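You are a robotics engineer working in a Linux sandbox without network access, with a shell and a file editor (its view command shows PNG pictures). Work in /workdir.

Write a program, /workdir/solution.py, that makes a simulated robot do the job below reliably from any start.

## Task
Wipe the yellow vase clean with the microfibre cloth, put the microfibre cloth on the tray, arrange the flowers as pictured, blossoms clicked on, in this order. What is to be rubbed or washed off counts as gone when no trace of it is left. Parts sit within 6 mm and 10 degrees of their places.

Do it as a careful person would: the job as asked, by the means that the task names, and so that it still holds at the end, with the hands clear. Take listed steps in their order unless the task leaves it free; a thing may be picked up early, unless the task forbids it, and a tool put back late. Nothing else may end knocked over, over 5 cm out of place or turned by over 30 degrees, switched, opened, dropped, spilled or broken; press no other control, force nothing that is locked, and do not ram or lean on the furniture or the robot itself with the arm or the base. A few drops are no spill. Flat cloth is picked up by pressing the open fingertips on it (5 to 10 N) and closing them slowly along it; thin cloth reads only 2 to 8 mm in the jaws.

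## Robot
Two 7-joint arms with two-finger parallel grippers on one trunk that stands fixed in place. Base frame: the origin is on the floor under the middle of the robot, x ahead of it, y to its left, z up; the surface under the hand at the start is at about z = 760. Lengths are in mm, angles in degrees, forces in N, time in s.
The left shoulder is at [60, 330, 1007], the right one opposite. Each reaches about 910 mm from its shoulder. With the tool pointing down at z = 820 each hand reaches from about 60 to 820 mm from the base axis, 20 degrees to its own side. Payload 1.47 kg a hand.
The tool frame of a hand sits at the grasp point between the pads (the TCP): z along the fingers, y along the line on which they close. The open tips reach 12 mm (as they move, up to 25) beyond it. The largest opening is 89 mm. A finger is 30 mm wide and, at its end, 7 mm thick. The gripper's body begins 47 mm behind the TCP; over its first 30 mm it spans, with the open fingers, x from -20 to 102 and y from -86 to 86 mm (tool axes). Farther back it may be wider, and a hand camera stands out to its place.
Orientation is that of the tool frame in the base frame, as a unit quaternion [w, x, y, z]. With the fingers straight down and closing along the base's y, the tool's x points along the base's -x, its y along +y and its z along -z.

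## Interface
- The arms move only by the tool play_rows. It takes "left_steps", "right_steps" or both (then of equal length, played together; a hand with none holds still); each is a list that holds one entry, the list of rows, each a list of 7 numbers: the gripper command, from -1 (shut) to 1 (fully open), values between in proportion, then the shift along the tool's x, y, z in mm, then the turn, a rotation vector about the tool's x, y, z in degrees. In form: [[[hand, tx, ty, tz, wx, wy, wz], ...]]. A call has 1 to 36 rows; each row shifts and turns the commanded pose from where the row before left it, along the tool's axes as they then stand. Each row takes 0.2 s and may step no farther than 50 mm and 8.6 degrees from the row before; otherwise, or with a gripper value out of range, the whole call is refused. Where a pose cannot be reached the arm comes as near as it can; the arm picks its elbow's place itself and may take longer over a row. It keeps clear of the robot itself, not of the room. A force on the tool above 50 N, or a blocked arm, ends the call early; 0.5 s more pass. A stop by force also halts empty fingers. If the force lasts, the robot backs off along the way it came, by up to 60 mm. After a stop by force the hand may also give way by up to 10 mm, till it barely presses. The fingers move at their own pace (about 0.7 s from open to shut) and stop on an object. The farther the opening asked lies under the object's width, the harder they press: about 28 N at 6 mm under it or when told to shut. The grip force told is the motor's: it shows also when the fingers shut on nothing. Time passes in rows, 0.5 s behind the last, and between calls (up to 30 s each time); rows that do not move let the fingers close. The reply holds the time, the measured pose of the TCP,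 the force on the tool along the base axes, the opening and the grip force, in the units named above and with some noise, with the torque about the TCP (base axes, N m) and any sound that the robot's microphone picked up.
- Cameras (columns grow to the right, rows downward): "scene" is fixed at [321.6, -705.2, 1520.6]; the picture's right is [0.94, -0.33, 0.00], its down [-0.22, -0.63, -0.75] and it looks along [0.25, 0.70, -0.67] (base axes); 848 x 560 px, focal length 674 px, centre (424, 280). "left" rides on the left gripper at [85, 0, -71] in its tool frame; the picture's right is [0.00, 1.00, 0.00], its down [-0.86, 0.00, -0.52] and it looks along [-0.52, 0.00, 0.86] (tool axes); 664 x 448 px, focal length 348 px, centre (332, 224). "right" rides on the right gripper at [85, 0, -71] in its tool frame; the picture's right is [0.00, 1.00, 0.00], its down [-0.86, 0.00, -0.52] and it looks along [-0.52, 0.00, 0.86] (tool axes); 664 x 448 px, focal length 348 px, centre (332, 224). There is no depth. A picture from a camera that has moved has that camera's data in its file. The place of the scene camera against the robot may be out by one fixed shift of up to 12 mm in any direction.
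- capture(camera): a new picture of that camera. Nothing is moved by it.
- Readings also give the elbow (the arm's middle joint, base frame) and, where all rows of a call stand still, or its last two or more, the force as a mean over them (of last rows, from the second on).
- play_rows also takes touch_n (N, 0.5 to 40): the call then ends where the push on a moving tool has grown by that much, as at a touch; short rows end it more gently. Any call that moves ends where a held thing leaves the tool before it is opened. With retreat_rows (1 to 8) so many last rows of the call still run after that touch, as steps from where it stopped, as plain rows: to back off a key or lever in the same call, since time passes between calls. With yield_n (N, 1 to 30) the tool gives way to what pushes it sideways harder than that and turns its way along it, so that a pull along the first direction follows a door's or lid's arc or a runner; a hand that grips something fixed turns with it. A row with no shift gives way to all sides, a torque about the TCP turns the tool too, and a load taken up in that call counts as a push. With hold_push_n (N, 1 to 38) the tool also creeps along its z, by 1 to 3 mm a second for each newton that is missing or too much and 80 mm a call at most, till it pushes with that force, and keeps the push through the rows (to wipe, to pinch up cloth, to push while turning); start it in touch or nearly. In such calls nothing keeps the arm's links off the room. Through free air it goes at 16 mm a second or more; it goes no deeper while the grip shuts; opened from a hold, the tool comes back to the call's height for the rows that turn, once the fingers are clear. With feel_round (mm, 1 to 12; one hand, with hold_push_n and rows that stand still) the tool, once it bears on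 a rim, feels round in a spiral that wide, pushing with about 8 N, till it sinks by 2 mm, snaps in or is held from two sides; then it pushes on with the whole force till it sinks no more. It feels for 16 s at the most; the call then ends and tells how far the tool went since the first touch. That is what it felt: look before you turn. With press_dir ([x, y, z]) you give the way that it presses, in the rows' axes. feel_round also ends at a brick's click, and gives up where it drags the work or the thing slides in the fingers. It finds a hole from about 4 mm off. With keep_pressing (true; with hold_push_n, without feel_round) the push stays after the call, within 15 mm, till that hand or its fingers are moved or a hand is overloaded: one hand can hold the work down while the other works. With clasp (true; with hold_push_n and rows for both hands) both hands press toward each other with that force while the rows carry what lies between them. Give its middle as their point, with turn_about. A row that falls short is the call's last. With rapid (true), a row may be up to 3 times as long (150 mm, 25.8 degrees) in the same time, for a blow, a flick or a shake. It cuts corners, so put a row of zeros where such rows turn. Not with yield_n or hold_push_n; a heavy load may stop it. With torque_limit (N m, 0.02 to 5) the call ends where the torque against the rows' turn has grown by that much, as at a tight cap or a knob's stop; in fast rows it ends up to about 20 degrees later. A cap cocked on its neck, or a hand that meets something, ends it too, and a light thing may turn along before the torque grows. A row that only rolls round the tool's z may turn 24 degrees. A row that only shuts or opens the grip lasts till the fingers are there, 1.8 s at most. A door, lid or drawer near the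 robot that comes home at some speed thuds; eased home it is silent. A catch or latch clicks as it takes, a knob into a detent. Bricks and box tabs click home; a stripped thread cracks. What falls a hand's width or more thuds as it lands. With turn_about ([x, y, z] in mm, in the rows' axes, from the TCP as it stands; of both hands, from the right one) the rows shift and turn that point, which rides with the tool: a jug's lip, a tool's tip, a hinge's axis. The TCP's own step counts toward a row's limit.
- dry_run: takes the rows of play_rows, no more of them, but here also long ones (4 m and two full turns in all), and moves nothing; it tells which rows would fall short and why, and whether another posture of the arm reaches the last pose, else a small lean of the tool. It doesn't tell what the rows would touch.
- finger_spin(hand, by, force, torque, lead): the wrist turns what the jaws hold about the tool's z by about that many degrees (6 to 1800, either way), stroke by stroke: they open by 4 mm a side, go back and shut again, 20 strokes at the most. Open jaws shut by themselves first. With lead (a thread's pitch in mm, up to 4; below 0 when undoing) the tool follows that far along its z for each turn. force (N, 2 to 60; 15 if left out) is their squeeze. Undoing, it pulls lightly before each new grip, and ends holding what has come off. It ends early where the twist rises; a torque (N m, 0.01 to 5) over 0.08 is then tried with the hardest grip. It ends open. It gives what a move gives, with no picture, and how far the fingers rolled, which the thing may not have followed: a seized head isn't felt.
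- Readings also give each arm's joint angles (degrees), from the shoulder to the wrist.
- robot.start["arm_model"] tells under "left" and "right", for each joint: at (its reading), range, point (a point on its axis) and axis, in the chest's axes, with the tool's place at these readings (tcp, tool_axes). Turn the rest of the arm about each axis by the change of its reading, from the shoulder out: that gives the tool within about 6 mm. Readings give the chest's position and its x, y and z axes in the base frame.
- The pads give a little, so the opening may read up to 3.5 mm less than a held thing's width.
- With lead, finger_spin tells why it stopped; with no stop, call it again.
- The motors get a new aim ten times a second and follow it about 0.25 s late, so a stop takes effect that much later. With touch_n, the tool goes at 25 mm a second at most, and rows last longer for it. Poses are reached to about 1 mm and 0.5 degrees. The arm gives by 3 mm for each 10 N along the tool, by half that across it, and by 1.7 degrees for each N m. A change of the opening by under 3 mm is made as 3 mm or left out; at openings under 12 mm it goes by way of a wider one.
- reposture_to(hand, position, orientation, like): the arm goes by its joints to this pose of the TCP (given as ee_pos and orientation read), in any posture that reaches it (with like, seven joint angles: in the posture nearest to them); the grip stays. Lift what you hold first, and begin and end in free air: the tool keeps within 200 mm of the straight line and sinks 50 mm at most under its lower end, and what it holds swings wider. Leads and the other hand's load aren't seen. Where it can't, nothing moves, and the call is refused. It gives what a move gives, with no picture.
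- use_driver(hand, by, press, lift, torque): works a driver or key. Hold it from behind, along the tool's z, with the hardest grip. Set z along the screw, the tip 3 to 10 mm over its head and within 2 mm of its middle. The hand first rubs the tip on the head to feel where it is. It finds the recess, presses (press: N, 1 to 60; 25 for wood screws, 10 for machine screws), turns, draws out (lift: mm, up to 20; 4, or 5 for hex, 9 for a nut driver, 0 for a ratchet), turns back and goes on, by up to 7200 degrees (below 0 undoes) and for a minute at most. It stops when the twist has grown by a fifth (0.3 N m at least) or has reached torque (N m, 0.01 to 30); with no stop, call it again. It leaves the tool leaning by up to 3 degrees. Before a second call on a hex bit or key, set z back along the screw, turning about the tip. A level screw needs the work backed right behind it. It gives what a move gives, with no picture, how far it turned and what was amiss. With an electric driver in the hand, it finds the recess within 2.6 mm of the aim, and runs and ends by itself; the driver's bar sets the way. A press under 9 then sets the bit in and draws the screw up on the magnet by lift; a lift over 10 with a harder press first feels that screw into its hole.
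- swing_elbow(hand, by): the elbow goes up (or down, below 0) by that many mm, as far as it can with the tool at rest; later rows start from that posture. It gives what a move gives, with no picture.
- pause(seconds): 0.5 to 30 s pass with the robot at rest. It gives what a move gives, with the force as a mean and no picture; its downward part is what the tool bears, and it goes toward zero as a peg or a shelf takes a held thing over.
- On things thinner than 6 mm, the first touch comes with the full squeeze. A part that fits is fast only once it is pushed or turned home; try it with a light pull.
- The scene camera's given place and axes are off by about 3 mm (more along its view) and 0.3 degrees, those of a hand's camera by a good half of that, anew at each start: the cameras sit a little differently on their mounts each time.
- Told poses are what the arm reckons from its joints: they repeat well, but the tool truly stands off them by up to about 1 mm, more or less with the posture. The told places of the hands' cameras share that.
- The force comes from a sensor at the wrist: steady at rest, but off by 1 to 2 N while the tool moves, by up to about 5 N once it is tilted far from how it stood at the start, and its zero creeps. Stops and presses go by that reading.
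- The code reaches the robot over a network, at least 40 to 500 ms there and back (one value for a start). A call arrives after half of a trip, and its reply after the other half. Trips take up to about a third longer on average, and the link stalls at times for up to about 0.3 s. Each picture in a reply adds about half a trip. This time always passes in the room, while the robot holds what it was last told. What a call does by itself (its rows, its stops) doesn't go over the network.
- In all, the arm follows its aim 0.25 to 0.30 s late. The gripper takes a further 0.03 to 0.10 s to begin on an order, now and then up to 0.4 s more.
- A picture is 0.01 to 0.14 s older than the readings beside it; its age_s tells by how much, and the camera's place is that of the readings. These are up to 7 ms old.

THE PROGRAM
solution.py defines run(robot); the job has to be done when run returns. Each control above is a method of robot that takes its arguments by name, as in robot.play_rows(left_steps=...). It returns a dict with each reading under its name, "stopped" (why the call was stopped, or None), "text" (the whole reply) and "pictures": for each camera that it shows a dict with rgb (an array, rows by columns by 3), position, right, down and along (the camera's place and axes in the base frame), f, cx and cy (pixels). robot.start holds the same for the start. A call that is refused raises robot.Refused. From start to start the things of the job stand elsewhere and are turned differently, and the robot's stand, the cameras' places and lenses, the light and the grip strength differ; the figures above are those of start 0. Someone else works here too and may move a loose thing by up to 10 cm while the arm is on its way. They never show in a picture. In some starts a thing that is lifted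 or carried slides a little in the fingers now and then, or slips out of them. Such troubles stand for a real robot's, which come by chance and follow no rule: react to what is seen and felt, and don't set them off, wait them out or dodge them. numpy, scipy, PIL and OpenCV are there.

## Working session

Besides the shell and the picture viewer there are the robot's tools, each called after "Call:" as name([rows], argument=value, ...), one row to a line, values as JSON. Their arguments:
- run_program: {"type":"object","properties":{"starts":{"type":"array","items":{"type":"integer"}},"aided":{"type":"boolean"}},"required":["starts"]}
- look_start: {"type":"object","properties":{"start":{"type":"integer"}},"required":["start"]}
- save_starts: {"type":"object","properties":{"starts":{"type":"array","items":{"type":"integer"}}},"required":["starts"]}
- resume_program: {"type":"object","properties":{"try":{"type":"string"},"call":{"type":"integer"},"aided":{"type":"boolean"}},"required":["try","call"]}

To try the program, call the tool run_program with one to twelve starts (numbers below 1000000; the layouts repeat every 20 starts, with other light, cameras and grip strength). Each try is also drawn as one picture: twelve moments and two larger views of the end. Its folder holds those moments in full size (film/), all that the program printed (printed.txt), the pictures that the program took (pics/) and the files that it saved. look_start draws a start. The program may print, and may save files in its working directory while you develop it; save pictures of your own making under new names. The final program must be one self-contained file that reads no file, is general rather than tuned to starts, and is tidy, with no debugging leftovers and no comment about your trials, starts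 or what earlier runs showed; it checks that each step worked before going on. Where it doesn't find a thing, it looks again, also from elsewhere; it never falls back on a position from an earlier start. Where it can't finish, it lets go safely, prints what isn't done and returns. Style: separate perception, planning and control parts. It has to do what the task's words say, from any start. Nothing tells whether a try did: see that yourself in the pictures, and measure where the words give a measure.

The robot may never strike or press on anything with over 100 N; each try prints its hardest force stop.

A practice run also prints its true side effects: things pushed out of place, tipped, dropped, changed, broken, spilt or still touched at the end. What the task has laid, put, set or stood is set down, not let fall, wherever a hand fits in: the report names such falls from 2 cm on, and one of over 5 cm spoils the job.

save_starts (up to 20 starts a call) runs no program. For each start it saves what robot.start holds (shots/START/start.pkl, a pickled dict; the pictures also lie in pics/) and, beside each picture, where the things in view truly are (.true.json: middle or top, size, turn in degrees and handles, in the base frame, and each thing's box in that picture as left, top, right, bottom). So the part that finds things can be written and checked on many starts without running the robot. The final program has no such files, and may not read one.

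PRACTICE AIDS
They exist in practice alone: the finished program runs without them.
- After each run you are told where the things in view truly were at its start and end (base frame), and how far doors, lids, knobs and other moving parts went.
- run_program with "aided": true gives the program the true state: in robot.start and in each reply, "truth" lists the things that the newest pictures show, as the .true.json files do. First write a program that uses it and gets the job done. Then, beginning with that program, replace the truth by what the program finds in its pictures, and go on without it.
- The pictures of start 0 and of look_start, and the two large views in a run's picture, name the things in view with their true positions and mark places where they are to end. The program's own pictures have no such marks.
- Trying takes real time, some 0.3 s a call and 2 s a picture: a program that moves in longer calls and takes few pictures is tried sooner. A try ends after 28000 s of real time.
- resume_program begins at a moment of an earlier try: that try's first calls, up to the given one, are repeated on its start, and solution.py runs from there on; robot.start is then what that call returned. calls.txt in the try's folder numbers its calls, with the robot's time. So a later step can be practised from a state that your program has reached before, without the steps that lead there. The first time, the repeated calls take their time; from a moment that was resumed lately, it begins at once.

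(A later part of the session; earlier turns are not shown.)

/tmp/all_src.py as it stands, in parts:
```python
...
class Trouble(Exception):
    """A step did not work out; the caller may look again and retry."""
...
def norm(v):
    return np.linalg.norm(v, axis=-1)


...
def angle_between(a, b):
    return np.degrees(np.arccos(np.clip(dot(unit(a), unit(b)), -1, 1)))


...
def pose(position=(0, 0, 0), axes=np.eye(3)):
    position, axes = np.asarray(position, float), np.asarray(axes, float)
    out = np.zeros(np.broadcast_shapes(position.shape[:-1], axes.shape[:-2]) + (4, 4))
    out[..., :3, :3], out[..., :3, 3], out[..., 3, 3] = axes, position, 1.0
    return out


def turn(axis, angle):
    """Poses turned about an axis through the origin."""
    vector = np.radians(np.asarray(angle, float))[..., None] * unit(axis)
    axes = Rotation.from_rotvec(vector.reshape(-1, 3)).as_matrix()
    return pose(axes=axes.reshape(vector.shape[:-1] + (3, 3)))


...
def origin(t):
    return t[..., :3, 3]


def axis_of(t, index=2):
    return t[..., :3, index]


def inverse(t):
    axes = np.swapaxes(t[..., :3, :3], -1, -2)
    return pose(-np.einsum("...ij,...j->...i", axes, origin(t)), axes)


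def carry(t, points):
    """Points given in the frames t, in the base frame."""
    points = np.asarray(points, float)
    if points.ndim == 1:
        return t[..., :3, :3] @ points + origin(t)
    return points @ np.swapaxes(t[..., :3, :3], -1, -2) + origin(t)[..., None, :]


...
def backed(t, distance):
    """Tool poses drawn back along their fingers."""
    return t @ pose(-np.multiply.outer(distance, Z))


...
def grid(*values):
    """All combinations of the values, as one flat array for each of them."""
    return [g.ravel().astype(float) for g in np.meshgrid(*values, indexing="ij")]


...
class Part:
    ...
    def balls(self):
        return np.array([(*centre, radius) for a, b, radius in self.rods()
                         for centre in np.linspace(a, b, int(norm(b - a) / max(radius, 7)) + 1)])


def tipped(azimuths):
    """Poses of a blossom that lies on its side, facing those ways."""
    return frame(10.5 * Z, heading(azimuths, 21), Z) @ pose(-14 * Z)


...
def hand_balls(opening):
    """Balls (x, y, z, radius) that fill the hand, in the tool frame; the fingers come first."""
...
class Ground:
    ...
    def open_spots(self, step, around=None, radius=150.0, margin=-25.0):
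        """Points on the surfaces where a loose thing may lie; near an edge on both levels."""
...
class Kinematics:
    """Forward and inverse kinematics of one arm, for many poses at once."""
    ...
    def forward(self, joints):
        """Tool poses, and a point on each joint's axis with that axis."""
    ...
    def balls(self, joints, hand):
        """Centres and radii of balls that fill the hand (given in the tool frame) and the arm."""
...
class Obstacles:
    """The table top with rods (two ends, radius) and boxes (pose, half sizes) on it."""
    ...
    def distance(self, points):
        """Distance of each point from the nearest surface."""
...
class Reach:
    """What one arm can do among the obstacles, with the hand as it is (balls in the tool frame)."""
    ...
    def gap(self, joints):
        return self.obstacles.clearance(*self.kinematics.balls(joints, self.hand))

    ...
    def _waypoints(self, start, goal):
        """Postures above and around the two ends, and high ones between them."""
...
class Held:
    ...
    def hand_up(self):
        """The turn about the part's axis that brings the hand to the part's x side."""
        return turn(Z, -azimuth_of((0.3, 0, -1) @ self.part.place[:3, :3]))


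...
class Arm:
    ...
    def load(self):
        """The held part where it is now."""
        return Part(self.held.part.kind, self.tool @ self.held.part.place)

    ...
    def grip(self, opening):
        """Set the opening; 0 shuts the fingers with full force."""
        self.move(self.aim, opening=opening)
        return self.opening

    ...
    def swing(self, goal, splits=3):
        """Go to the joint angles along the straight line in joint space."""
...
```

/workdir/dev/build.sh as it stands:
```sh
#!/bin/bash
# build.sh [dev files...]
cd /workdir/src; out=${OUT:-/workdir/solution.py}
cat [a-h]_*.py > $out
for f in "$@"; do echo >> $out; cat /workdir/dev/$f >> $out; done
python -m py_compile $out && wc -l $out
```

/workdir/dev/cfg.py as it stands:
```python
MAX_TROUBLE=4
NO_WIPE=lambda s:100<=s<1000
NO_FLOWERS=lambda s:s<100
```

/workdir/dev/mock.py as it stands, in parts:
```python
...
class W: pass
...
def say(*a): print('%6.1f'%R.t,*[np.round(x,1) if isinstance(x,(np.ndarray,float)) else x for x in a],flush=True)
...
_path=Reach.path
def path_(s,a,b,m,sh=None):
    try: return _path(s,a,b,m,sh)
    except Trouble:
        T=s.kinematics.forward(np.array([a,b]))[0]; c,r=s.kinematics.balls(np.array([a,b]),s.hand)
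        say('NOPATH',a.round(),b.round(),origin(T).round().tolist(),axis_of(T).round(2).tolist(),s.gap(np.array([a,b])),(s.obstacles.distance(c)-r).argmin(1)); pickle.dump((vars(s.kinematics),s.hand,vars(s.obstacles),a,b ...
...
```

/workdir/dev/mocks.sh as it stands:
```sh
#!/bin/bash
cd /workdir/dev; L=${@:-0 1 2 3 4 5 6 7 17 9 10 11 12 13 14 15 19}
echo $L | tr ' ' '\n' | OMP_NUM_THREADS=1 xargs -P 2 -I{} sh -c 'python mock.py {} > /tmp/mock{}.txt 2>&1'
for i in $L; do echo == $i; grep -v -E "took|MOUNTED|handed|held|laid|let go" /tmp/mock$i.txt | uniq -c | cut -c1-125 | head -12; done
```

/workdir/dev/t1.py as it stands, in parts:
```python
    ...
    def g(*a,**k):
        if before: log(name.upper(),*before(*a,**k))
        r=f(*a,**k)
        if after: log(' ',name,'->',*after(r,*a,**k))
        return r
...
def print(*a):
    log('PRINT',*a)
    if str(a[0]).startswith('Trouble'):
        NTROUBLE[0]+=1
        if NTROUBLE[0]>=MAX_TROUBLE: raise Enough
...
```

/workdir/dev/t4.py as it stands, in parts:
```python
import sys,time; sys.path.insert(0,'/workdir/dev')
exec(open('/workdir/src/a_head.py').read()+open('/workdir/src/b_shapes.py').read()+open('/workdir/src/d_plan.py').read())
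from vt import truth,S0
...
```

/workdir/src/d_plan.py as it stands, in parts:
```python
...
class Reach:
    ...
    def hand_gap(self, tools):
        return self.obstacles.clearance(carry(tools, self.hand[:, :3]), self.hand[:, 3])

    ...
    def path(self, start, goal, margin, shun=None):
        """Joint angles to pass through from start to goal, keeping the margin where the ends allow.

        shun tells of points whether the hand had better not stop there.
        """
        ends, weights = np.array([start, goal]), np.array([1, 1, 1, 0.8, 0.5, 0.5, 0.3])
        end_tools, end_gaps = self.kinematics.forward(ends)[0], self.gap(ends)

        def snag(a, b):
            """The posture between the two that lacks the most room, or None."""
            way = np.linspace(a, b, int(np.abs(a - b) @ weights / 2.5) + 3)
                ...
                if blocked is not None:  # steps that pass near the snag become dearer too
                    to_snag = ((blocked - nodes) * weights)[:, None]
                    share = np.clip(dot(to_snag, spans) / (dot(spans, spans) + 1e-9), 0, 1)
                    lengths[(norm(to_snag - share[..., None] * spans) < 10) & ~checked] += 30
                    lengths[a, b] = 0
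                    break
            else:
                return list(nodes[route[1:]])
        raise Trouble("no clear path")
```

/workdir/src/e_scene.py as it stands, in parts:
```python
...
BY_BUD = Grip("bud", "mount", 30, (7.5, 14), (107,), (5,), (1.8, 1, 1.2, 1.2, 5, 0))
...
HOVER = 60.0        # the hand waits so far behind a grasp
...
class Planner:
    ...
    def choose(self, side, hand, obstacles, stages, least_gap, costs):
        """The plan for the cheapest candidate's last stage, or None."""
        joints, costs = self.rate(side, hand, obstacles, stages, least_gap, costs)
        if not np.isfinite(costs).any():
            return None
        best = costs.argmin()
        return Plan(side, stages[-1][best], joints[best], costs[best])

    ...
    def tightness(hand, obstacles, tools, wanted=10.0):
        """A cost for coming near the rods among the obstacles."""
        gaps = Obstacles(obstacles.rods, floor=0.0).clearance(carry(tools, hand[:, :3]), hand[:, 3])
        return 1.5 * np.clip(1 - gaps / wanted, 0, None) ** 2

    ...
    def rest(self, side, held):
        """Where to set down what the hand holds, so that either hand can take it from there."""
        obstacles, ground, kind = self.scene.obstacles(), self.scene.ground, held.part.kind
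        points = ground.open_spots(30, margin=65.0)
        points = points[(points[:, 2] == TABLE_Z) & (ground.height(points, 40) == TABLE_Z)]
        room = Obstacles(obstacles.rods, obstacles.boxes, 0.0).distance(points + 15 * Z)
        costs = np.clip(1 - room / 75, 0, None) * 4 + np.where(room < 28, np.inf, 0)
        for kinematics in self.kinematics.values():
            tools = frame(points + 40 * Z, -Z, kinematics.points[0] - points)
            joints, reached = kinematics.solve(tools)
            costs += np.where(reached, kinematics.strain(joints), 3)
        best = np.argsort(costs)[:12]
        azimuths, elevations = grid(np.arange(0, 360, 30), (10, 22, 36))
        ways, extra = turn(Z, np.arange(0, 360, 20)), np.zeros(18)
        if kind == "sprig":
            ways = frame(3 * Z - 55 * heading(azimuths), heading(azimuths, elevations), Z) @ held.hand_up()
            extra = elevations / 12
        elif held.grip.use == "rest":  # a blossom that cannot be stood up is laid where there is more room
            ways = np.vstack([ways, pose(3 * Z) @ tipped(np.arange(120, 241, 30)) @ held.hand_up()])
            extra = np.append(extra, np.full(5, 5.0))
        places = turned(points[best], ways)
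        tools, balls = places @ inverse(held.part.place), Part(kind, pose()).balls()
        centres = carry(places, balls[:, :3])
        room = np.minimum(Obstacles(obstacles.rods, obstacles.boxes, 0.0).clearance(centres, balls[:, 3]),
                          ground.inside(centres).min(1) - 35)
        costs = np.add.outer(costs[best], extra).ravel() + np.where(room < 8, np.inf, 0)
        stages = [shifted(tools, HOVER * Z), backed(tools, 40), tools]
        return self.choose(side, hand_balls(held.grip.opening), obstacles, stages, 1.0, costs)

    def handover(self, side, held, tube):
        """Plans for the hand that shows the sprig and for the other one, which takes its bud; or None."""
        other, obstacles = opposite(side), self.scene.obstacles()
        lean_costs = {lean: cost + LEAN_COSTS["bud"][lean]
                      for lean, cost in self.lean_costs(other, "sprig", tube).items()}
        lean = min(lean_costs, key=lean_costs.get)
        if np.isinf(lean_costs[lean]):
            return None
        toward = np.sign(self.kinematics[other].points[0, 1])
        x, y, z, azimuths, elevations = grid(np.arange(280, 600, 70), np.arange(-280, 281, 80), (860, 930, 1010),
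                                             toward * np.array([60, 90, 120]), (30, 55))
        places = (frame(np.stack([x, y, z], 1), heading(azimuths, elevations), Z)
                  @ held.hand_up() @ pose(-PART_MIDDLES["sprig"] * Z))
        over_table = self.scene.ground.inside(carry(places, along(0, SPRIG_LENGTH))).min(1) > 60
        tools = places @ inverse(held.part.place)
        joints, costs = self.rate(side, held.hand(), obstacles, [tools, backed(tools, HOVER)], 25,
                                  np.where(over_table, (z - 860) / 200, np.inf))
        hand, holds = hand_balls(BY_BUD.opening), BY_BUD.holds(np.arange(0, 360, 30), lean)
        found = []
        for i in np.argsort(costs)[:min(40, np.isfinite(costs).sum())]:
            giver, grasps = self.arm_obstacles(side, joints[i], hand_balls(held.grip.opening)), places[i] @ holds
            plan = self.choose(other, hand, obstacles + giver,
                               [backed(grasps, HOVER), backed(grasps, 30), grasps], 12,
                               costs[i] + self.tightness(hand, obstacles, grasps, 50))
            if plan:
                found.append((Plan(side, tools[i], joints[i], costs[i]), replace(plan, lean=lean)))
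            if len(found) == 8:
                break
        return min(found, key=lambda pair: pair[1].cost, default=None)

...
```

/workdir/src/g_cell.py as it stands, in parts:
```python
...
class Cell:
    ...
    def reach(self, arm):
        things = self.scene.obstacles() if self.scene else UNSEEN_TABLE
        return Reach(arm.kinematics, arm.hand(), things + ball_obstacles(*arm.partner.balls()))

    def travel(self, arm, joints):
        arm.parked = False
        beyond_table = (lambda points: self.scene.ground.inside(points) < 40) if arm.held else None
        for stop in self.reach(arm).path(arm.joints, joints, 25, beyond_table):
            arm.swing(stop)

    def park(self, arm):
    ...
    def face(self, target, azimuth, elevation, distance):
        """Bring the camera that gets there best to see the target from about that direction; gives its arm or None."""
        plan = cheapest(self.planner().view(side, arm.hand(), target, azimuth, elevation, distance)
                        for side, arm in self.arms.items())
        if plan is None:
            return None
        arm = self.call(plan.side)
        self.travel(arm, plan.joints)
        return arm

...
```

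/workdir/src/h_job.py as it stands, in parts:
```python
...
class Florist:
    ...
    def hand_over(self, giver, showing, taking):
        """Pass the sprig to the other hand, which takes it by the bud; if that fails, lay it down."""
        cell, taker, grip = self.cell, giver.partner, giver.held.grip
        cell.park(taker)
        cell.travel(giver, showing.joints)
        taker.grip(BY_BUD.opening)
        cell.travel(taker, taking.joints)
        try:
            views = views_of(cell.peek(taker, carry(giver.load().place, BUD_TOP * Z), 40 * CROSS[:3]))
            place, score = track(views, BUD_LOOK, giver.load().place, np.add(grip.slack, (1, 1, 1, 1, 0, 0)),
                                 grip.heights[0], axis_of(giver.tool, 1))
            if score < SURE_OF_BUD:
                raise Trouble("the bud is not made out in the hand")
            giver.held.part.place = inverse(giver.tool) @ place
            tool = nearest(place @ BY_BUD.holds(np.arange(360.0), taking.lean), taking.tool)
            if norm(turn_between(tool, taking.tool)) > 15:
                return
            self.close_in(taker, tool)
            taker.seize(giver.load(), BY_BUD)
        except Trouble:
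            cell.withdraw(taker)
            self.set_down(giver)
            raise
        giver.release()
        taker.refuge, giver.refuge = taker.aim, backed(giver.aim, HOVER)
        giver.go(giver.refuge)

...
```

```bash
cd /workdir/dev; sed -i 's/tools = frame(points + 40 \* Z, -Z, kinematics.points\[0\] - points)/tools = frame(points + 40 * Z, -Z, points - kinematics.points[0])/' ../src/e_scene.py
cat > /tmp/np.py <<'E'
import pickle,glob,numpy as np,time
exec(''.join(open(f).read() for f in sorted(glob.glob('/workdir/src/[a-h]_*.py'))))
np.set_printoptions(suppress=True,precision=1)
kv,hand,ov,a,b=pickle.load(open('/tmp/nopath19.pkl','rb'))
K=Kinematics.__new__(Kinematics); vars(K).update(kv); O=Obstacles(**ov); R=Reach(K,hand,O)
c,r=K.balls(b,hand); d=O.distance(c)[0]-r
for i in np.argsort(d)[:8]: print(i,c[0,i],r[i],d[i])
n=R._waypoints(a,b); g=R.gap(n); print(len(n),(g>=25).sum())
T=K.forward(n)[0]; Tb=K.forward(b)[0][0]
near=np.argsort(norm(origin(T)-origin(Tb)))[:25]
for i in near: print(origin(T[i])-origin(Tb),g[i], R.gap(np.linspace(b,n[i],12)))
E
python /tmp/np.py
```

```text
62 [ 653.6  323.4 1048.9] 58.0 18.127334814401536
23 [517.3 123.7 924.1] 3.3 24.921595764160156
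0 [549.1 105.6 923.9] 3.3 25.25703353881836
24 [519.8 128.  927. ] 3.3 27.818278503417968
1 [551.6 109.8 926.7] 3.3 28.13709945678711
25 [518.9 126.5 918.7] 3.3 30.205569458007812
2 [550.6 108.3 918.4] 3.3 30.511874389648437
26 [521.3 130.8 921.5] 3.3 32.86038513183594
116 80
[0. 0. 0.] 18.127334814401536 [18.1 18.1 18.1 18.1 18.1 18.1 18.1 18.1 18.1 18.1 18.1 18.1]
[17.3 30.  20. ] -14.876881384994768 [ 18.1  15.   11.9   8.8   5.7   2.7  -0.4  -3.4  -6.3  -9.2 -12.1 -14.9]
[-0. -0. 60.] 18.127334814401536 [18.1 17.9 17.8 17.6 17.6 17.5 17.5 17.5 17.6 17.8 17.9 18.1]
[ 74.3 -29.7  -0. ] 0.29254913330078125 [18.1 15.2 13.3 12.3 12.4 13.3 14.9 17.2 13.2  8.6  4.3  0.3]
[-74.3  29.7   0. ] -18.854333877563477 [ 18.1  20.5  20.9  20.   20.   18.9  12.4   6.1   0.4  -4.5 -11.5 -18.9]
[39.  67.5 45. ] -45.62480617864367 [ 18.1  10.8   3.6  -3.5 -10.5 -17.4 -23.9 -30.1 -35.5 -39.6 -42.7 -45.6]
[ 74.3 -29.7  60. ] 11.245518733495132 [18.1 15.  13.1 12.3 12.5 13.7 15.5 17.9 17.4 15.  12.9 11.2]
[-74.3  29.7  60. ] -4.568855285644531 [18.1 20.2 16.4 14.1 13.6 14.9 16.6 14.  10.1  3.7 -1.5 -4.6]
[ 44.5 111.4  -0. ] -53.74894666572504 [ 18.1   7.4  -3.1 -13.2 -22.5 -30.2 -35.3 -39.6 -43.6 -47.3 -50.7 -53.7]
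[ -44.5 -111.4    0. ] -44.204925537109375 [ 18.1  15.4   6.8   0.1  -5.3 -10.7 -16.3 -20.6 -22.5 -25.3 -35.3 -44.2]
[ -0.   0. 130.] 18.127334814401536 [18.1 17.2 16.4 15.8 15.4 15.2 15.2 15.4 15.8 16.3 17.1 18.1]
[ 44.5 111.4  60. ] -53.74894666572504 [ 18.1   7.   -3.8 -14.3 -23.9 -31.9 -37.1 -41.3 -45.1 -48.4 -51.3 -53.7]
[ -44.5 -111.4   60. ] -20.87061004638672 [ 18.1  12.7   0.5 -11.3 -21.4 -24.4 -25.1 -24.8 -17.9 -16.1 -16.1 -20.9]
[  29.8 -141.1   -0. ] 0.5175514221191406 [18.1 16.   8.9  4.9  3.8  4.   6.   2.5 -0.8 -4.7 -4.3  0.5]
[-118.8  -81.8   -0. ] -24.63162612915039 [ 18.1  13.1   2.1  -6.7 -14.1 -21.4 -27.4 -28.4 -34.2 -30.4 -30.5 -24.6]
[-29.8 141.1  -0. ] 18.667038889079436 [18.1 10.1  4.1  0.8  0.6  2.2  4.2  6.4  9.  11.9 15.1 18.7]
[ 65.  112.5  75. ] -74.2075075350134 [ 18.1   5.1  -7.8 -20.4 -32.6 -44.2 -52.3 -58.2 -63.3 -67.7 -71.3 -74.2]
[ 74.3 -29.7 130. ] 7.0187919477675536 [18.1 14.3 12.3 11.9 12.8 14.7 17.2 15.7 12.9 10.6  8.7  7. ]
[-74.3  29.7 130. ] 36.611549377441406 [18.1 18.6 15.5 16.5 21.3 28.  34.9 31.8 29.7 30.9 34.5 36.6]
[  29.8 -141.1   60. ] 18.487670135498046 [18.1 13.3  3.  -4.5 -5.8 -2.4  3.7  9.6 11.7 17.3 20.3 18.5]
[-29.8 141.1  60. ] 16.820292663574218 [18.1  9.8  3.5 -0.1 -0.4  1.2  3.1  5.4  8.2 11.3 14.8 16.8]
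[-118.8  -81.8   60. ] -22.83609085083008 [ 18.1  10.3  -4.5 -18.8 -26.6 -27.2 -25.5 -14.2  -5.7  -9.7 -19.4 -22.8]
[-157.9   63.1    0. ] -42.39614391326904 [ 18.1  21.7  21.7  10.1  -3.3 -14.  -29.4 -44.  -36.3 -40.5 -36.5 -42.4]
[ 44.5 111.4 130. ] -53.74894666572504 [ 18.1   5.9  -6.  -17.4 -28.1 -37.1 -42.5 -46.4 -49.5 -51.7 -53.1 -53.7]
[ -44.5 -111.4  130. ] -21.005982208251954 [ 18.1  10.3  -2.8 -10.9 -14.6 -16.2  -5.7   4.   10.5   0.6  -6.3 -21. ]
```

```bash
cd /workdir/src; python - <<'E'
s=open('e_scene.py').read()
s=s.replace("""            plan = self.choose(other, hand, obstacles + giver,
                               [backed(grasps, HOVER), backed(grasps, 30), grasps], 12,
                               costs[i] + self.tightness(hand, obstacles, grasps, 50))
""","""            stages = [backed(grasps, HOVER), backed(grasps, 30), grasps]
            room = Reach(self.kinematics[other], hand, obstacles).hand_gap(stages[0])
            plan = self.choose(other, hand, obstacles + giver, stages, 12, costs[i] + np.clip(3 - room / 15, 0, 3)
                               + self.tightness(hand, obstacles, grasps, 50))
""")
open('e_scene.py','w').write(s)
s=open('g_cell.py').read()
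s=s.replace("""        for stop in self.reach(arm).path(arm.joints, joints, 25, beyond_table):
            arm.swing(stop)
""","""        reach = self.reach(arm)
        stops = reach.path(arm.joints, joints, 25, beyond_table) or reach.path(arm.joints, joints, 10, beyond_table)
        if stops is None:
            raise Trouble(f"the {arm.side} arm finds no clear path")
        for stop in stops:
            arm.swing(stop)
""")
open('g_cell.py','w').write(s)
s=open('d_plan.py').read()
s=s.replace("""        raise Trouble("no clear path")
""","""        return None
""").replace("keeping the margin where the ends allow.\n","keeping the margin where the ends allow; or None.\n")
open('d_plan.py','w').write(s)
s=open('h_job.py').read()
s=s.replace("""        taker.grip(BY_BUD.opening)
        cell.travel(taker, taking.joints)
        try:
""","""        taker.grip(BY_BUD.opening)
        try:
            cell.travel(taker, taking.joints)
""")
open('h_job.py','w').write(s)
s=open('../dev/mock.py').read()
s=s.replace("""    try: return _path(s,a,b,m,sh)
    except Trouble:
""","""    r=_path(s,a,b,m,sh)
    if r is not None: return r
    if m>10: say('   TIGHT PATH'); return None
    else:
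""")
open('../dev/mock.py','w').write(s)
E
cd ../dev; ./mocks.sh 1 12 19 3 9 10
```

```text
== 1
      1  745.2    NONE rest left sides
      1 Trouble: there is no room to set the pink blossom down.
      1  745.7    NONE rest left sides
      1 Trouble: there is no room to set the pink blossom down.
      1  746.2    NONE rest left sides
      1 Trouble: there is no room to set the pink blossom down.
      1  746.7    NONE rest left sides
      1 Trouble: there is no room to set the pink blossom down.
      1  747.2    NONE rest left sides
      1 Trouble: there is no room to set the pink blossom down.
      1  747.7    NONE rest left sides
      1 Trouble: there is no room to set the pink blossom down.
== 12
      1  462.6 set down sprig [477.5 127.6 764.6] tilt 80.0
      1  823.0 set down pink [420.  -40.  761.2] tilt 0.0
      1 Done.
      1  892.1 END layout 12 mounted 11 dirty False calls 515 pics 194 cpu 37.0 {'path': (95, 3.5, 0.3), 'view': (18, 1.2, 0.
== 19
      1 adding sprig
      1 Done.
      1  776.8 END layout 19 mounted 11 dirty False calls 450 pics 186 cpu 30.9 {'path': (86, 1.7, 0.1), 'view': (18, 1.2, 0.
== 3
      1  690.1 set down pink [390.  140.  761.2] tilt 0.0
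      1  765.5 set down pink [480.  199.9 761.1] tilt 0.0
      1  847.4 set down pink [366.5 121.3 768.6] tilt 69.0
      1  885.0 set down pink [480.  140.  761.1] tilt 0.0
      1 Done.
      1  948.6 END layout 3 mounted 11 dirty False calls 553 pics 202 cpu 42.8 {'path': (101, 3.7, 0.3), 'view': (18, 1.4, 0.
== 9
      1 adding white
      1  585.9 set down white [ 420.  -280.   761.1] tilt 0.0
      1 Done.
      1  828.7 END layout 9 mounted 11 dirty False calls 480 pics 190 cpu 32.5 {'path': (89, 2.0, 0.1), 'view': (18, 1.2, 0.1
== 10
      1 adding sprig
      1  761.1 set down pink [ 420.  -280.1  761.2] tilt 0.0
      1 Done.
      1  827.9 END layout 10 mounted 11 dirty False calls 485 pics 190 cpu 31.4 {'path': (89, 2.3, 0.1), 'view': (18, 1.2, 0.
```

```bash
cd /workdir/dev; cat > /tmp/x1.py <<'E'
P,(side,held)=W.last
print(held.part.place.round(2), held.grip.opening)
p=[p for p in W.parts if p.kind=='pink'][0]; print(p.place.round(2))
hand=hand_balls(held.grip.opening)
for roll in range(-60,61,15):
    pl=pose((400,0,763))@tipped(180.)@turn(Z,roll)@held.hand_up(); T=pl@inverse(held.part.place)
    print(roll,(carry(T,hand[:,:3])[:,2]-hand[:,3]).min()-760, angle_between(axis_of(T),-Z))
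E
export OMP_NUM_THREADS=1; X=/tmp/x1.py python mock.py 1 | tail -17 | cut -c1-200; grep -n "def settle" -A22 ../src/c_see.py
```

```text
[[ -0.   -0.8  -0.5  18.5]
 [ -0.   -0.5   0.8 -18.8]
 [ -1.    0.   -0.   16.8]
 [  0.    0.    0.    1. ]] 50
[[  0.3   0.3  -0.9 568.8]
 [ -0.1   0.9   0.3  27.6]
 [  0.9   0.1   0.3 828.6]
 [  0.    0.    0.    1. ]]
-60 -9.854296990106263 48.91606739088208
-45 6.409288214419121 36.11813862594972
-30 3.886582639395783 25.346915922586327
-15 1.3317747624020058 20.213194895271382
0 -1.4779993945854812 24.56594763284807
15 -8.313361044734279 35.02382343377252
30 -14.035451511611996 47.710570630052814
45 -18.254319786102656 61.22813830183875
60 -32.53909535679736 75.08954543971495
444:    def settle(self, part):
445-        """Lift the part's pose out of the surface that it lies on."""
446-        points = carry(part.place, np.vstack(PART_LOOKS[part.kind].pieces))
447-        part.place = shifted(part.place, np.clip((self.height(points, -5) - points[:, 2]).max(), 0, 5) * Z)
448-        return part
449-
450-    def open_spots(self, step, around=None, radius=150.0, margin=-25.0):
451-        """Points on the surfaces where a loose thing may lie; near an edge on both levels."""
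452-        points = spots(step, around, radius)
453-        by_leaflet = carry(inverse(self.leaflet), points)
454-        points = points[(self.inside(points) > margin) & (points[:, 0] < 860)
455-                        & ((by_leaflet[:, 0] < LEAFLET_FACE[0, 0] - margin)
456-                           | (np.abs(by_leaflet[:, 1]) > LEAFLET_FACE[1, 1] + margin))]
457-        levels = [points * (1, 1, 0) + np.outer(self.height(points, edge), Z) for edge in (-20, 20)]
458-        return np.unique(np.vstack(levels), axis=0)
459-
460-
461-def holder_finder(views, kind, points):
462-    """A search for the holder, upright or leaning, with its underside near one of the points."""
463-    places = pose(coloured(views, "green", points + 25 * Z, 0.0) - 25 * Z)
464-    rough = replace(PART_LOOKS[kind], cues=[])
465-    leans = np.vstack([[np.eye(4)], turn(heading(np.arange(0, 360, 45)), 12)])
466-    variants = (pose(25 * Z) @ leans[:, None] @ turn(Z, np.arange(0, 90, 10)) @ pose(-25 * Z)).reshape(-1, 4, 4)
```

```bash
cd /workdir/src; python - <<'E'
s=open('e_scene.py').read()
s=s.replace("""            ways = np.vstack([ways, pose(3 * Z) @ tipped(np.arange(120, 241, 30)) @ held.hand_up()])
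            extra = np.append(extra, np.full(5, 5.0))
""","""            azimuths, rolls = grid(np.arange(120, 241, 30), np.arange(-40, 41, 10))
            ways = np.vstack([ways, pose(3 * Z) @ tipped(azimuths) @ turn(Z, rolls) @ held.hand_up()])
            extra = np.append(extra, 5 + np.abs(rolls) / 40)
""")
s=s.replace("points = ground.open_spots(30, margin=65.0)","points = ground.open_spots(40, margin=65.0)").replace("best = np.argsort(costs)[:12]","best = np.argsort(costs)[:16]")
open('e_scene.py','w').write(s)
E
cd ../dev; ./mocks.sh 1 2 3 6 7 15 17 13
```

```text
== 1
      1  755.6 set down pink [446.5 271.3 768.2] tilt 69.0
      1  780.2 set down pink [440.  260.  761.1] tilt 0.0
      1 Done.
      1  840.6 END layout 1 mounted 11 dirty False calls 491 pics 189 cpu 34.2 {'path': (89, 2.7, 0.2), 'view': (18, 1.2, 0.1
== 2
      1  601.8 set down white [ 400.  -260.   761.2] tilt 0.0
      1  794.1 set down pink [ 400.  -260.   761.1] tilt 0.0
      1 Done.
      1  862.1 END layout 2 mounted 11 dirty False calls 505 pics 198 cpu 36.4 {'path': (93, 2.7, 0.4), 'view': (18, 1.3, 0.1
== 3
      1  691.6 set down pink [400.  140.  761.2] tilt 0.0
      1  766.9 set down pink [480.  220.  761.1] tilt 0.0
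      1  849.8 set down pink [366.5 111.3 768.6] tilt 69.0
      1  887.9 set down pink [480.  140.  761.1] tilt 0.0
      1 Done.
      1  951.4 END layout 3 mounted 11 dirty False calls 554 pics 202 cpu 46.9 {'path': (101, 4.3, 0.4), 'view': (18, 1.4, 0.
== 6
      1  492.5 set down sprig [352.3 152.5 764.6] tilt 80.0
      1 Done.
      1  774.0 END layout 6 mounted 11 dirty False calls 453 pics 178 cpu 33.8 {'path': (80, 2.7, 0.2), 'view': (18, 1.3, 0.1
== 7
      1 adding sprig
      1  492.4 set down sprig [345.1 261.  764.9] tilt 80.0
      1 Done.
      1  823.4 END layout 7 mounted 11 dirty False calls 478 pics 187 cpu 36.0 {'path': (88, 2.6, 0.1), 'view': (18, 1.3, 0.1
== 15
      1 adding sprig
      1  411.6    GAP rows left parts -5.2 [ 408.2 -176.3  802.8] ball 23
      1  486.8 set down sprig [352.4  72.5 764.6] tilt 80.0
      1 Done.
      1  812.7 END layout 15 mounted 11 dirty False calls 472 pics 185 cpu 36.5 {'path': (87, 2.5, 0.1), 'view': (18, 1.6, 0.
== 17
      1  490.1 set down sprig [447.6 192.5 765. ] tilt 80.0
      1 Done.
      1  807.9 END layout 17 mounted 11 dirty False calls 468 pics 186 cpu 38.9 {'path': (83, 2.9, 0.2), 'view': (18, 1.6, 0.
== 13
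      1  772.6 set down pink [400.  220.1 761.2] tilt 0.0
      1 Done.
      1  833.7 END layout 13 mounted 11 dirty False calls 484 pics 190 cpu 39.8 {'path': (87, 2.9, 0.2), 'view': (18, 1.5, 0.
```

```bash
cd /workdir; sed -i 's/MAX_TROUBLE=4/MAX_TROUBLE=6/' dev/cfg.py; dev/build.sh dbg.py cfg.py t1.py; mkdir -p /tmp/x_start141; cd /tmp/x_start141; python -c "
exec(open('/workdir/solution.py').read()); print('ok')"; cat /workdir/dev/dbg.py; cat /workdir/dev/lg.sh; df -h /workdir | tail -1
```

```text
2580 /workdir/solution.py
import pickle,time,builtins
LOGF=open('log.txt','a'); T0=time.time(); NOW=[0.0]; NSHOT=[0]
def log(*a):
    builtins.print('%6.1f %5.0f'%(NOW[0],time.time()-T0),*[np.round(x.astype(float),1).tolist() if isinstance(x,np.ndarray) else (round(float(x),2) if isinstance(x,(float,np.floating)) else x) for x in a],file=LOGF,flush=True)
class Spy:
    def __init__(s,r): s.r=r; s.start=r.start; s.Refused=r.Refused; s.n=0; s.truth=r.start.get('truth'); s.last={}
    def __getattr__(s,name):
        def call(**kw):
            try: rep=getattr(s.r,name)(**kw)
            except s.Refused as e:
                log('   #REFUSED',name,str(e)); raise
            s.n+=1; NOW[0]=rep.get('time_s',NOW[0])
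            if rep.get('truth'): s.truth=rep['truth']
            if name=='capture':
                p=dict(rep['pictures'][kw['camera']]); p['truth']=rep.get('truth'); p['cam']=kw['camera']; p['read']=dict(s.last)
                pickle.dump(p,open('shot%03d.pkl'%NSHOT[0],'wb')); log('   #%d shot'%s.n,NSHOT[0],kw['camera']); NSHOT[0]+=1
            else:
                s.last.update({k:v for k,v in rep.items() if k.startswith(('left','right'))})
                side=kw.get('hand') or ('left' if 'left_steps' in kw else 'right')
                g=lambda k:rep.get(side+'_'+k)
                log('   #%d'%s.n,name[:4],side[0],g('ee_pos'),'F',g('wrist_force'),'w',g('grip_width'),'q',[round(x) for x in g('joint angles')],{k:v for k,v in kw.items() if k in('touch_n','hold_push_n')} or '',rep.get('heard') or '',(rep.get('stopped') or '')[:90])
            return rep
        return call
def things(robot,name): return [t for t in (robot.truth or []) if name in t['name']]
#!/bin/bash
# lg.sh RUN START : the log without raw calls
grep -v -E '^ *[0-9.]+ +[0-9]+ +#' /workdir/runs/$1_start$2/log.txt | sed -E 's/^ *([0-9]+)\.[0-9] +[0-9]+ /\1 /; s/ +/ /g' | cut -c1-${W:-190}
/dev/vda        252G  3.3G   78G   5% /
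```

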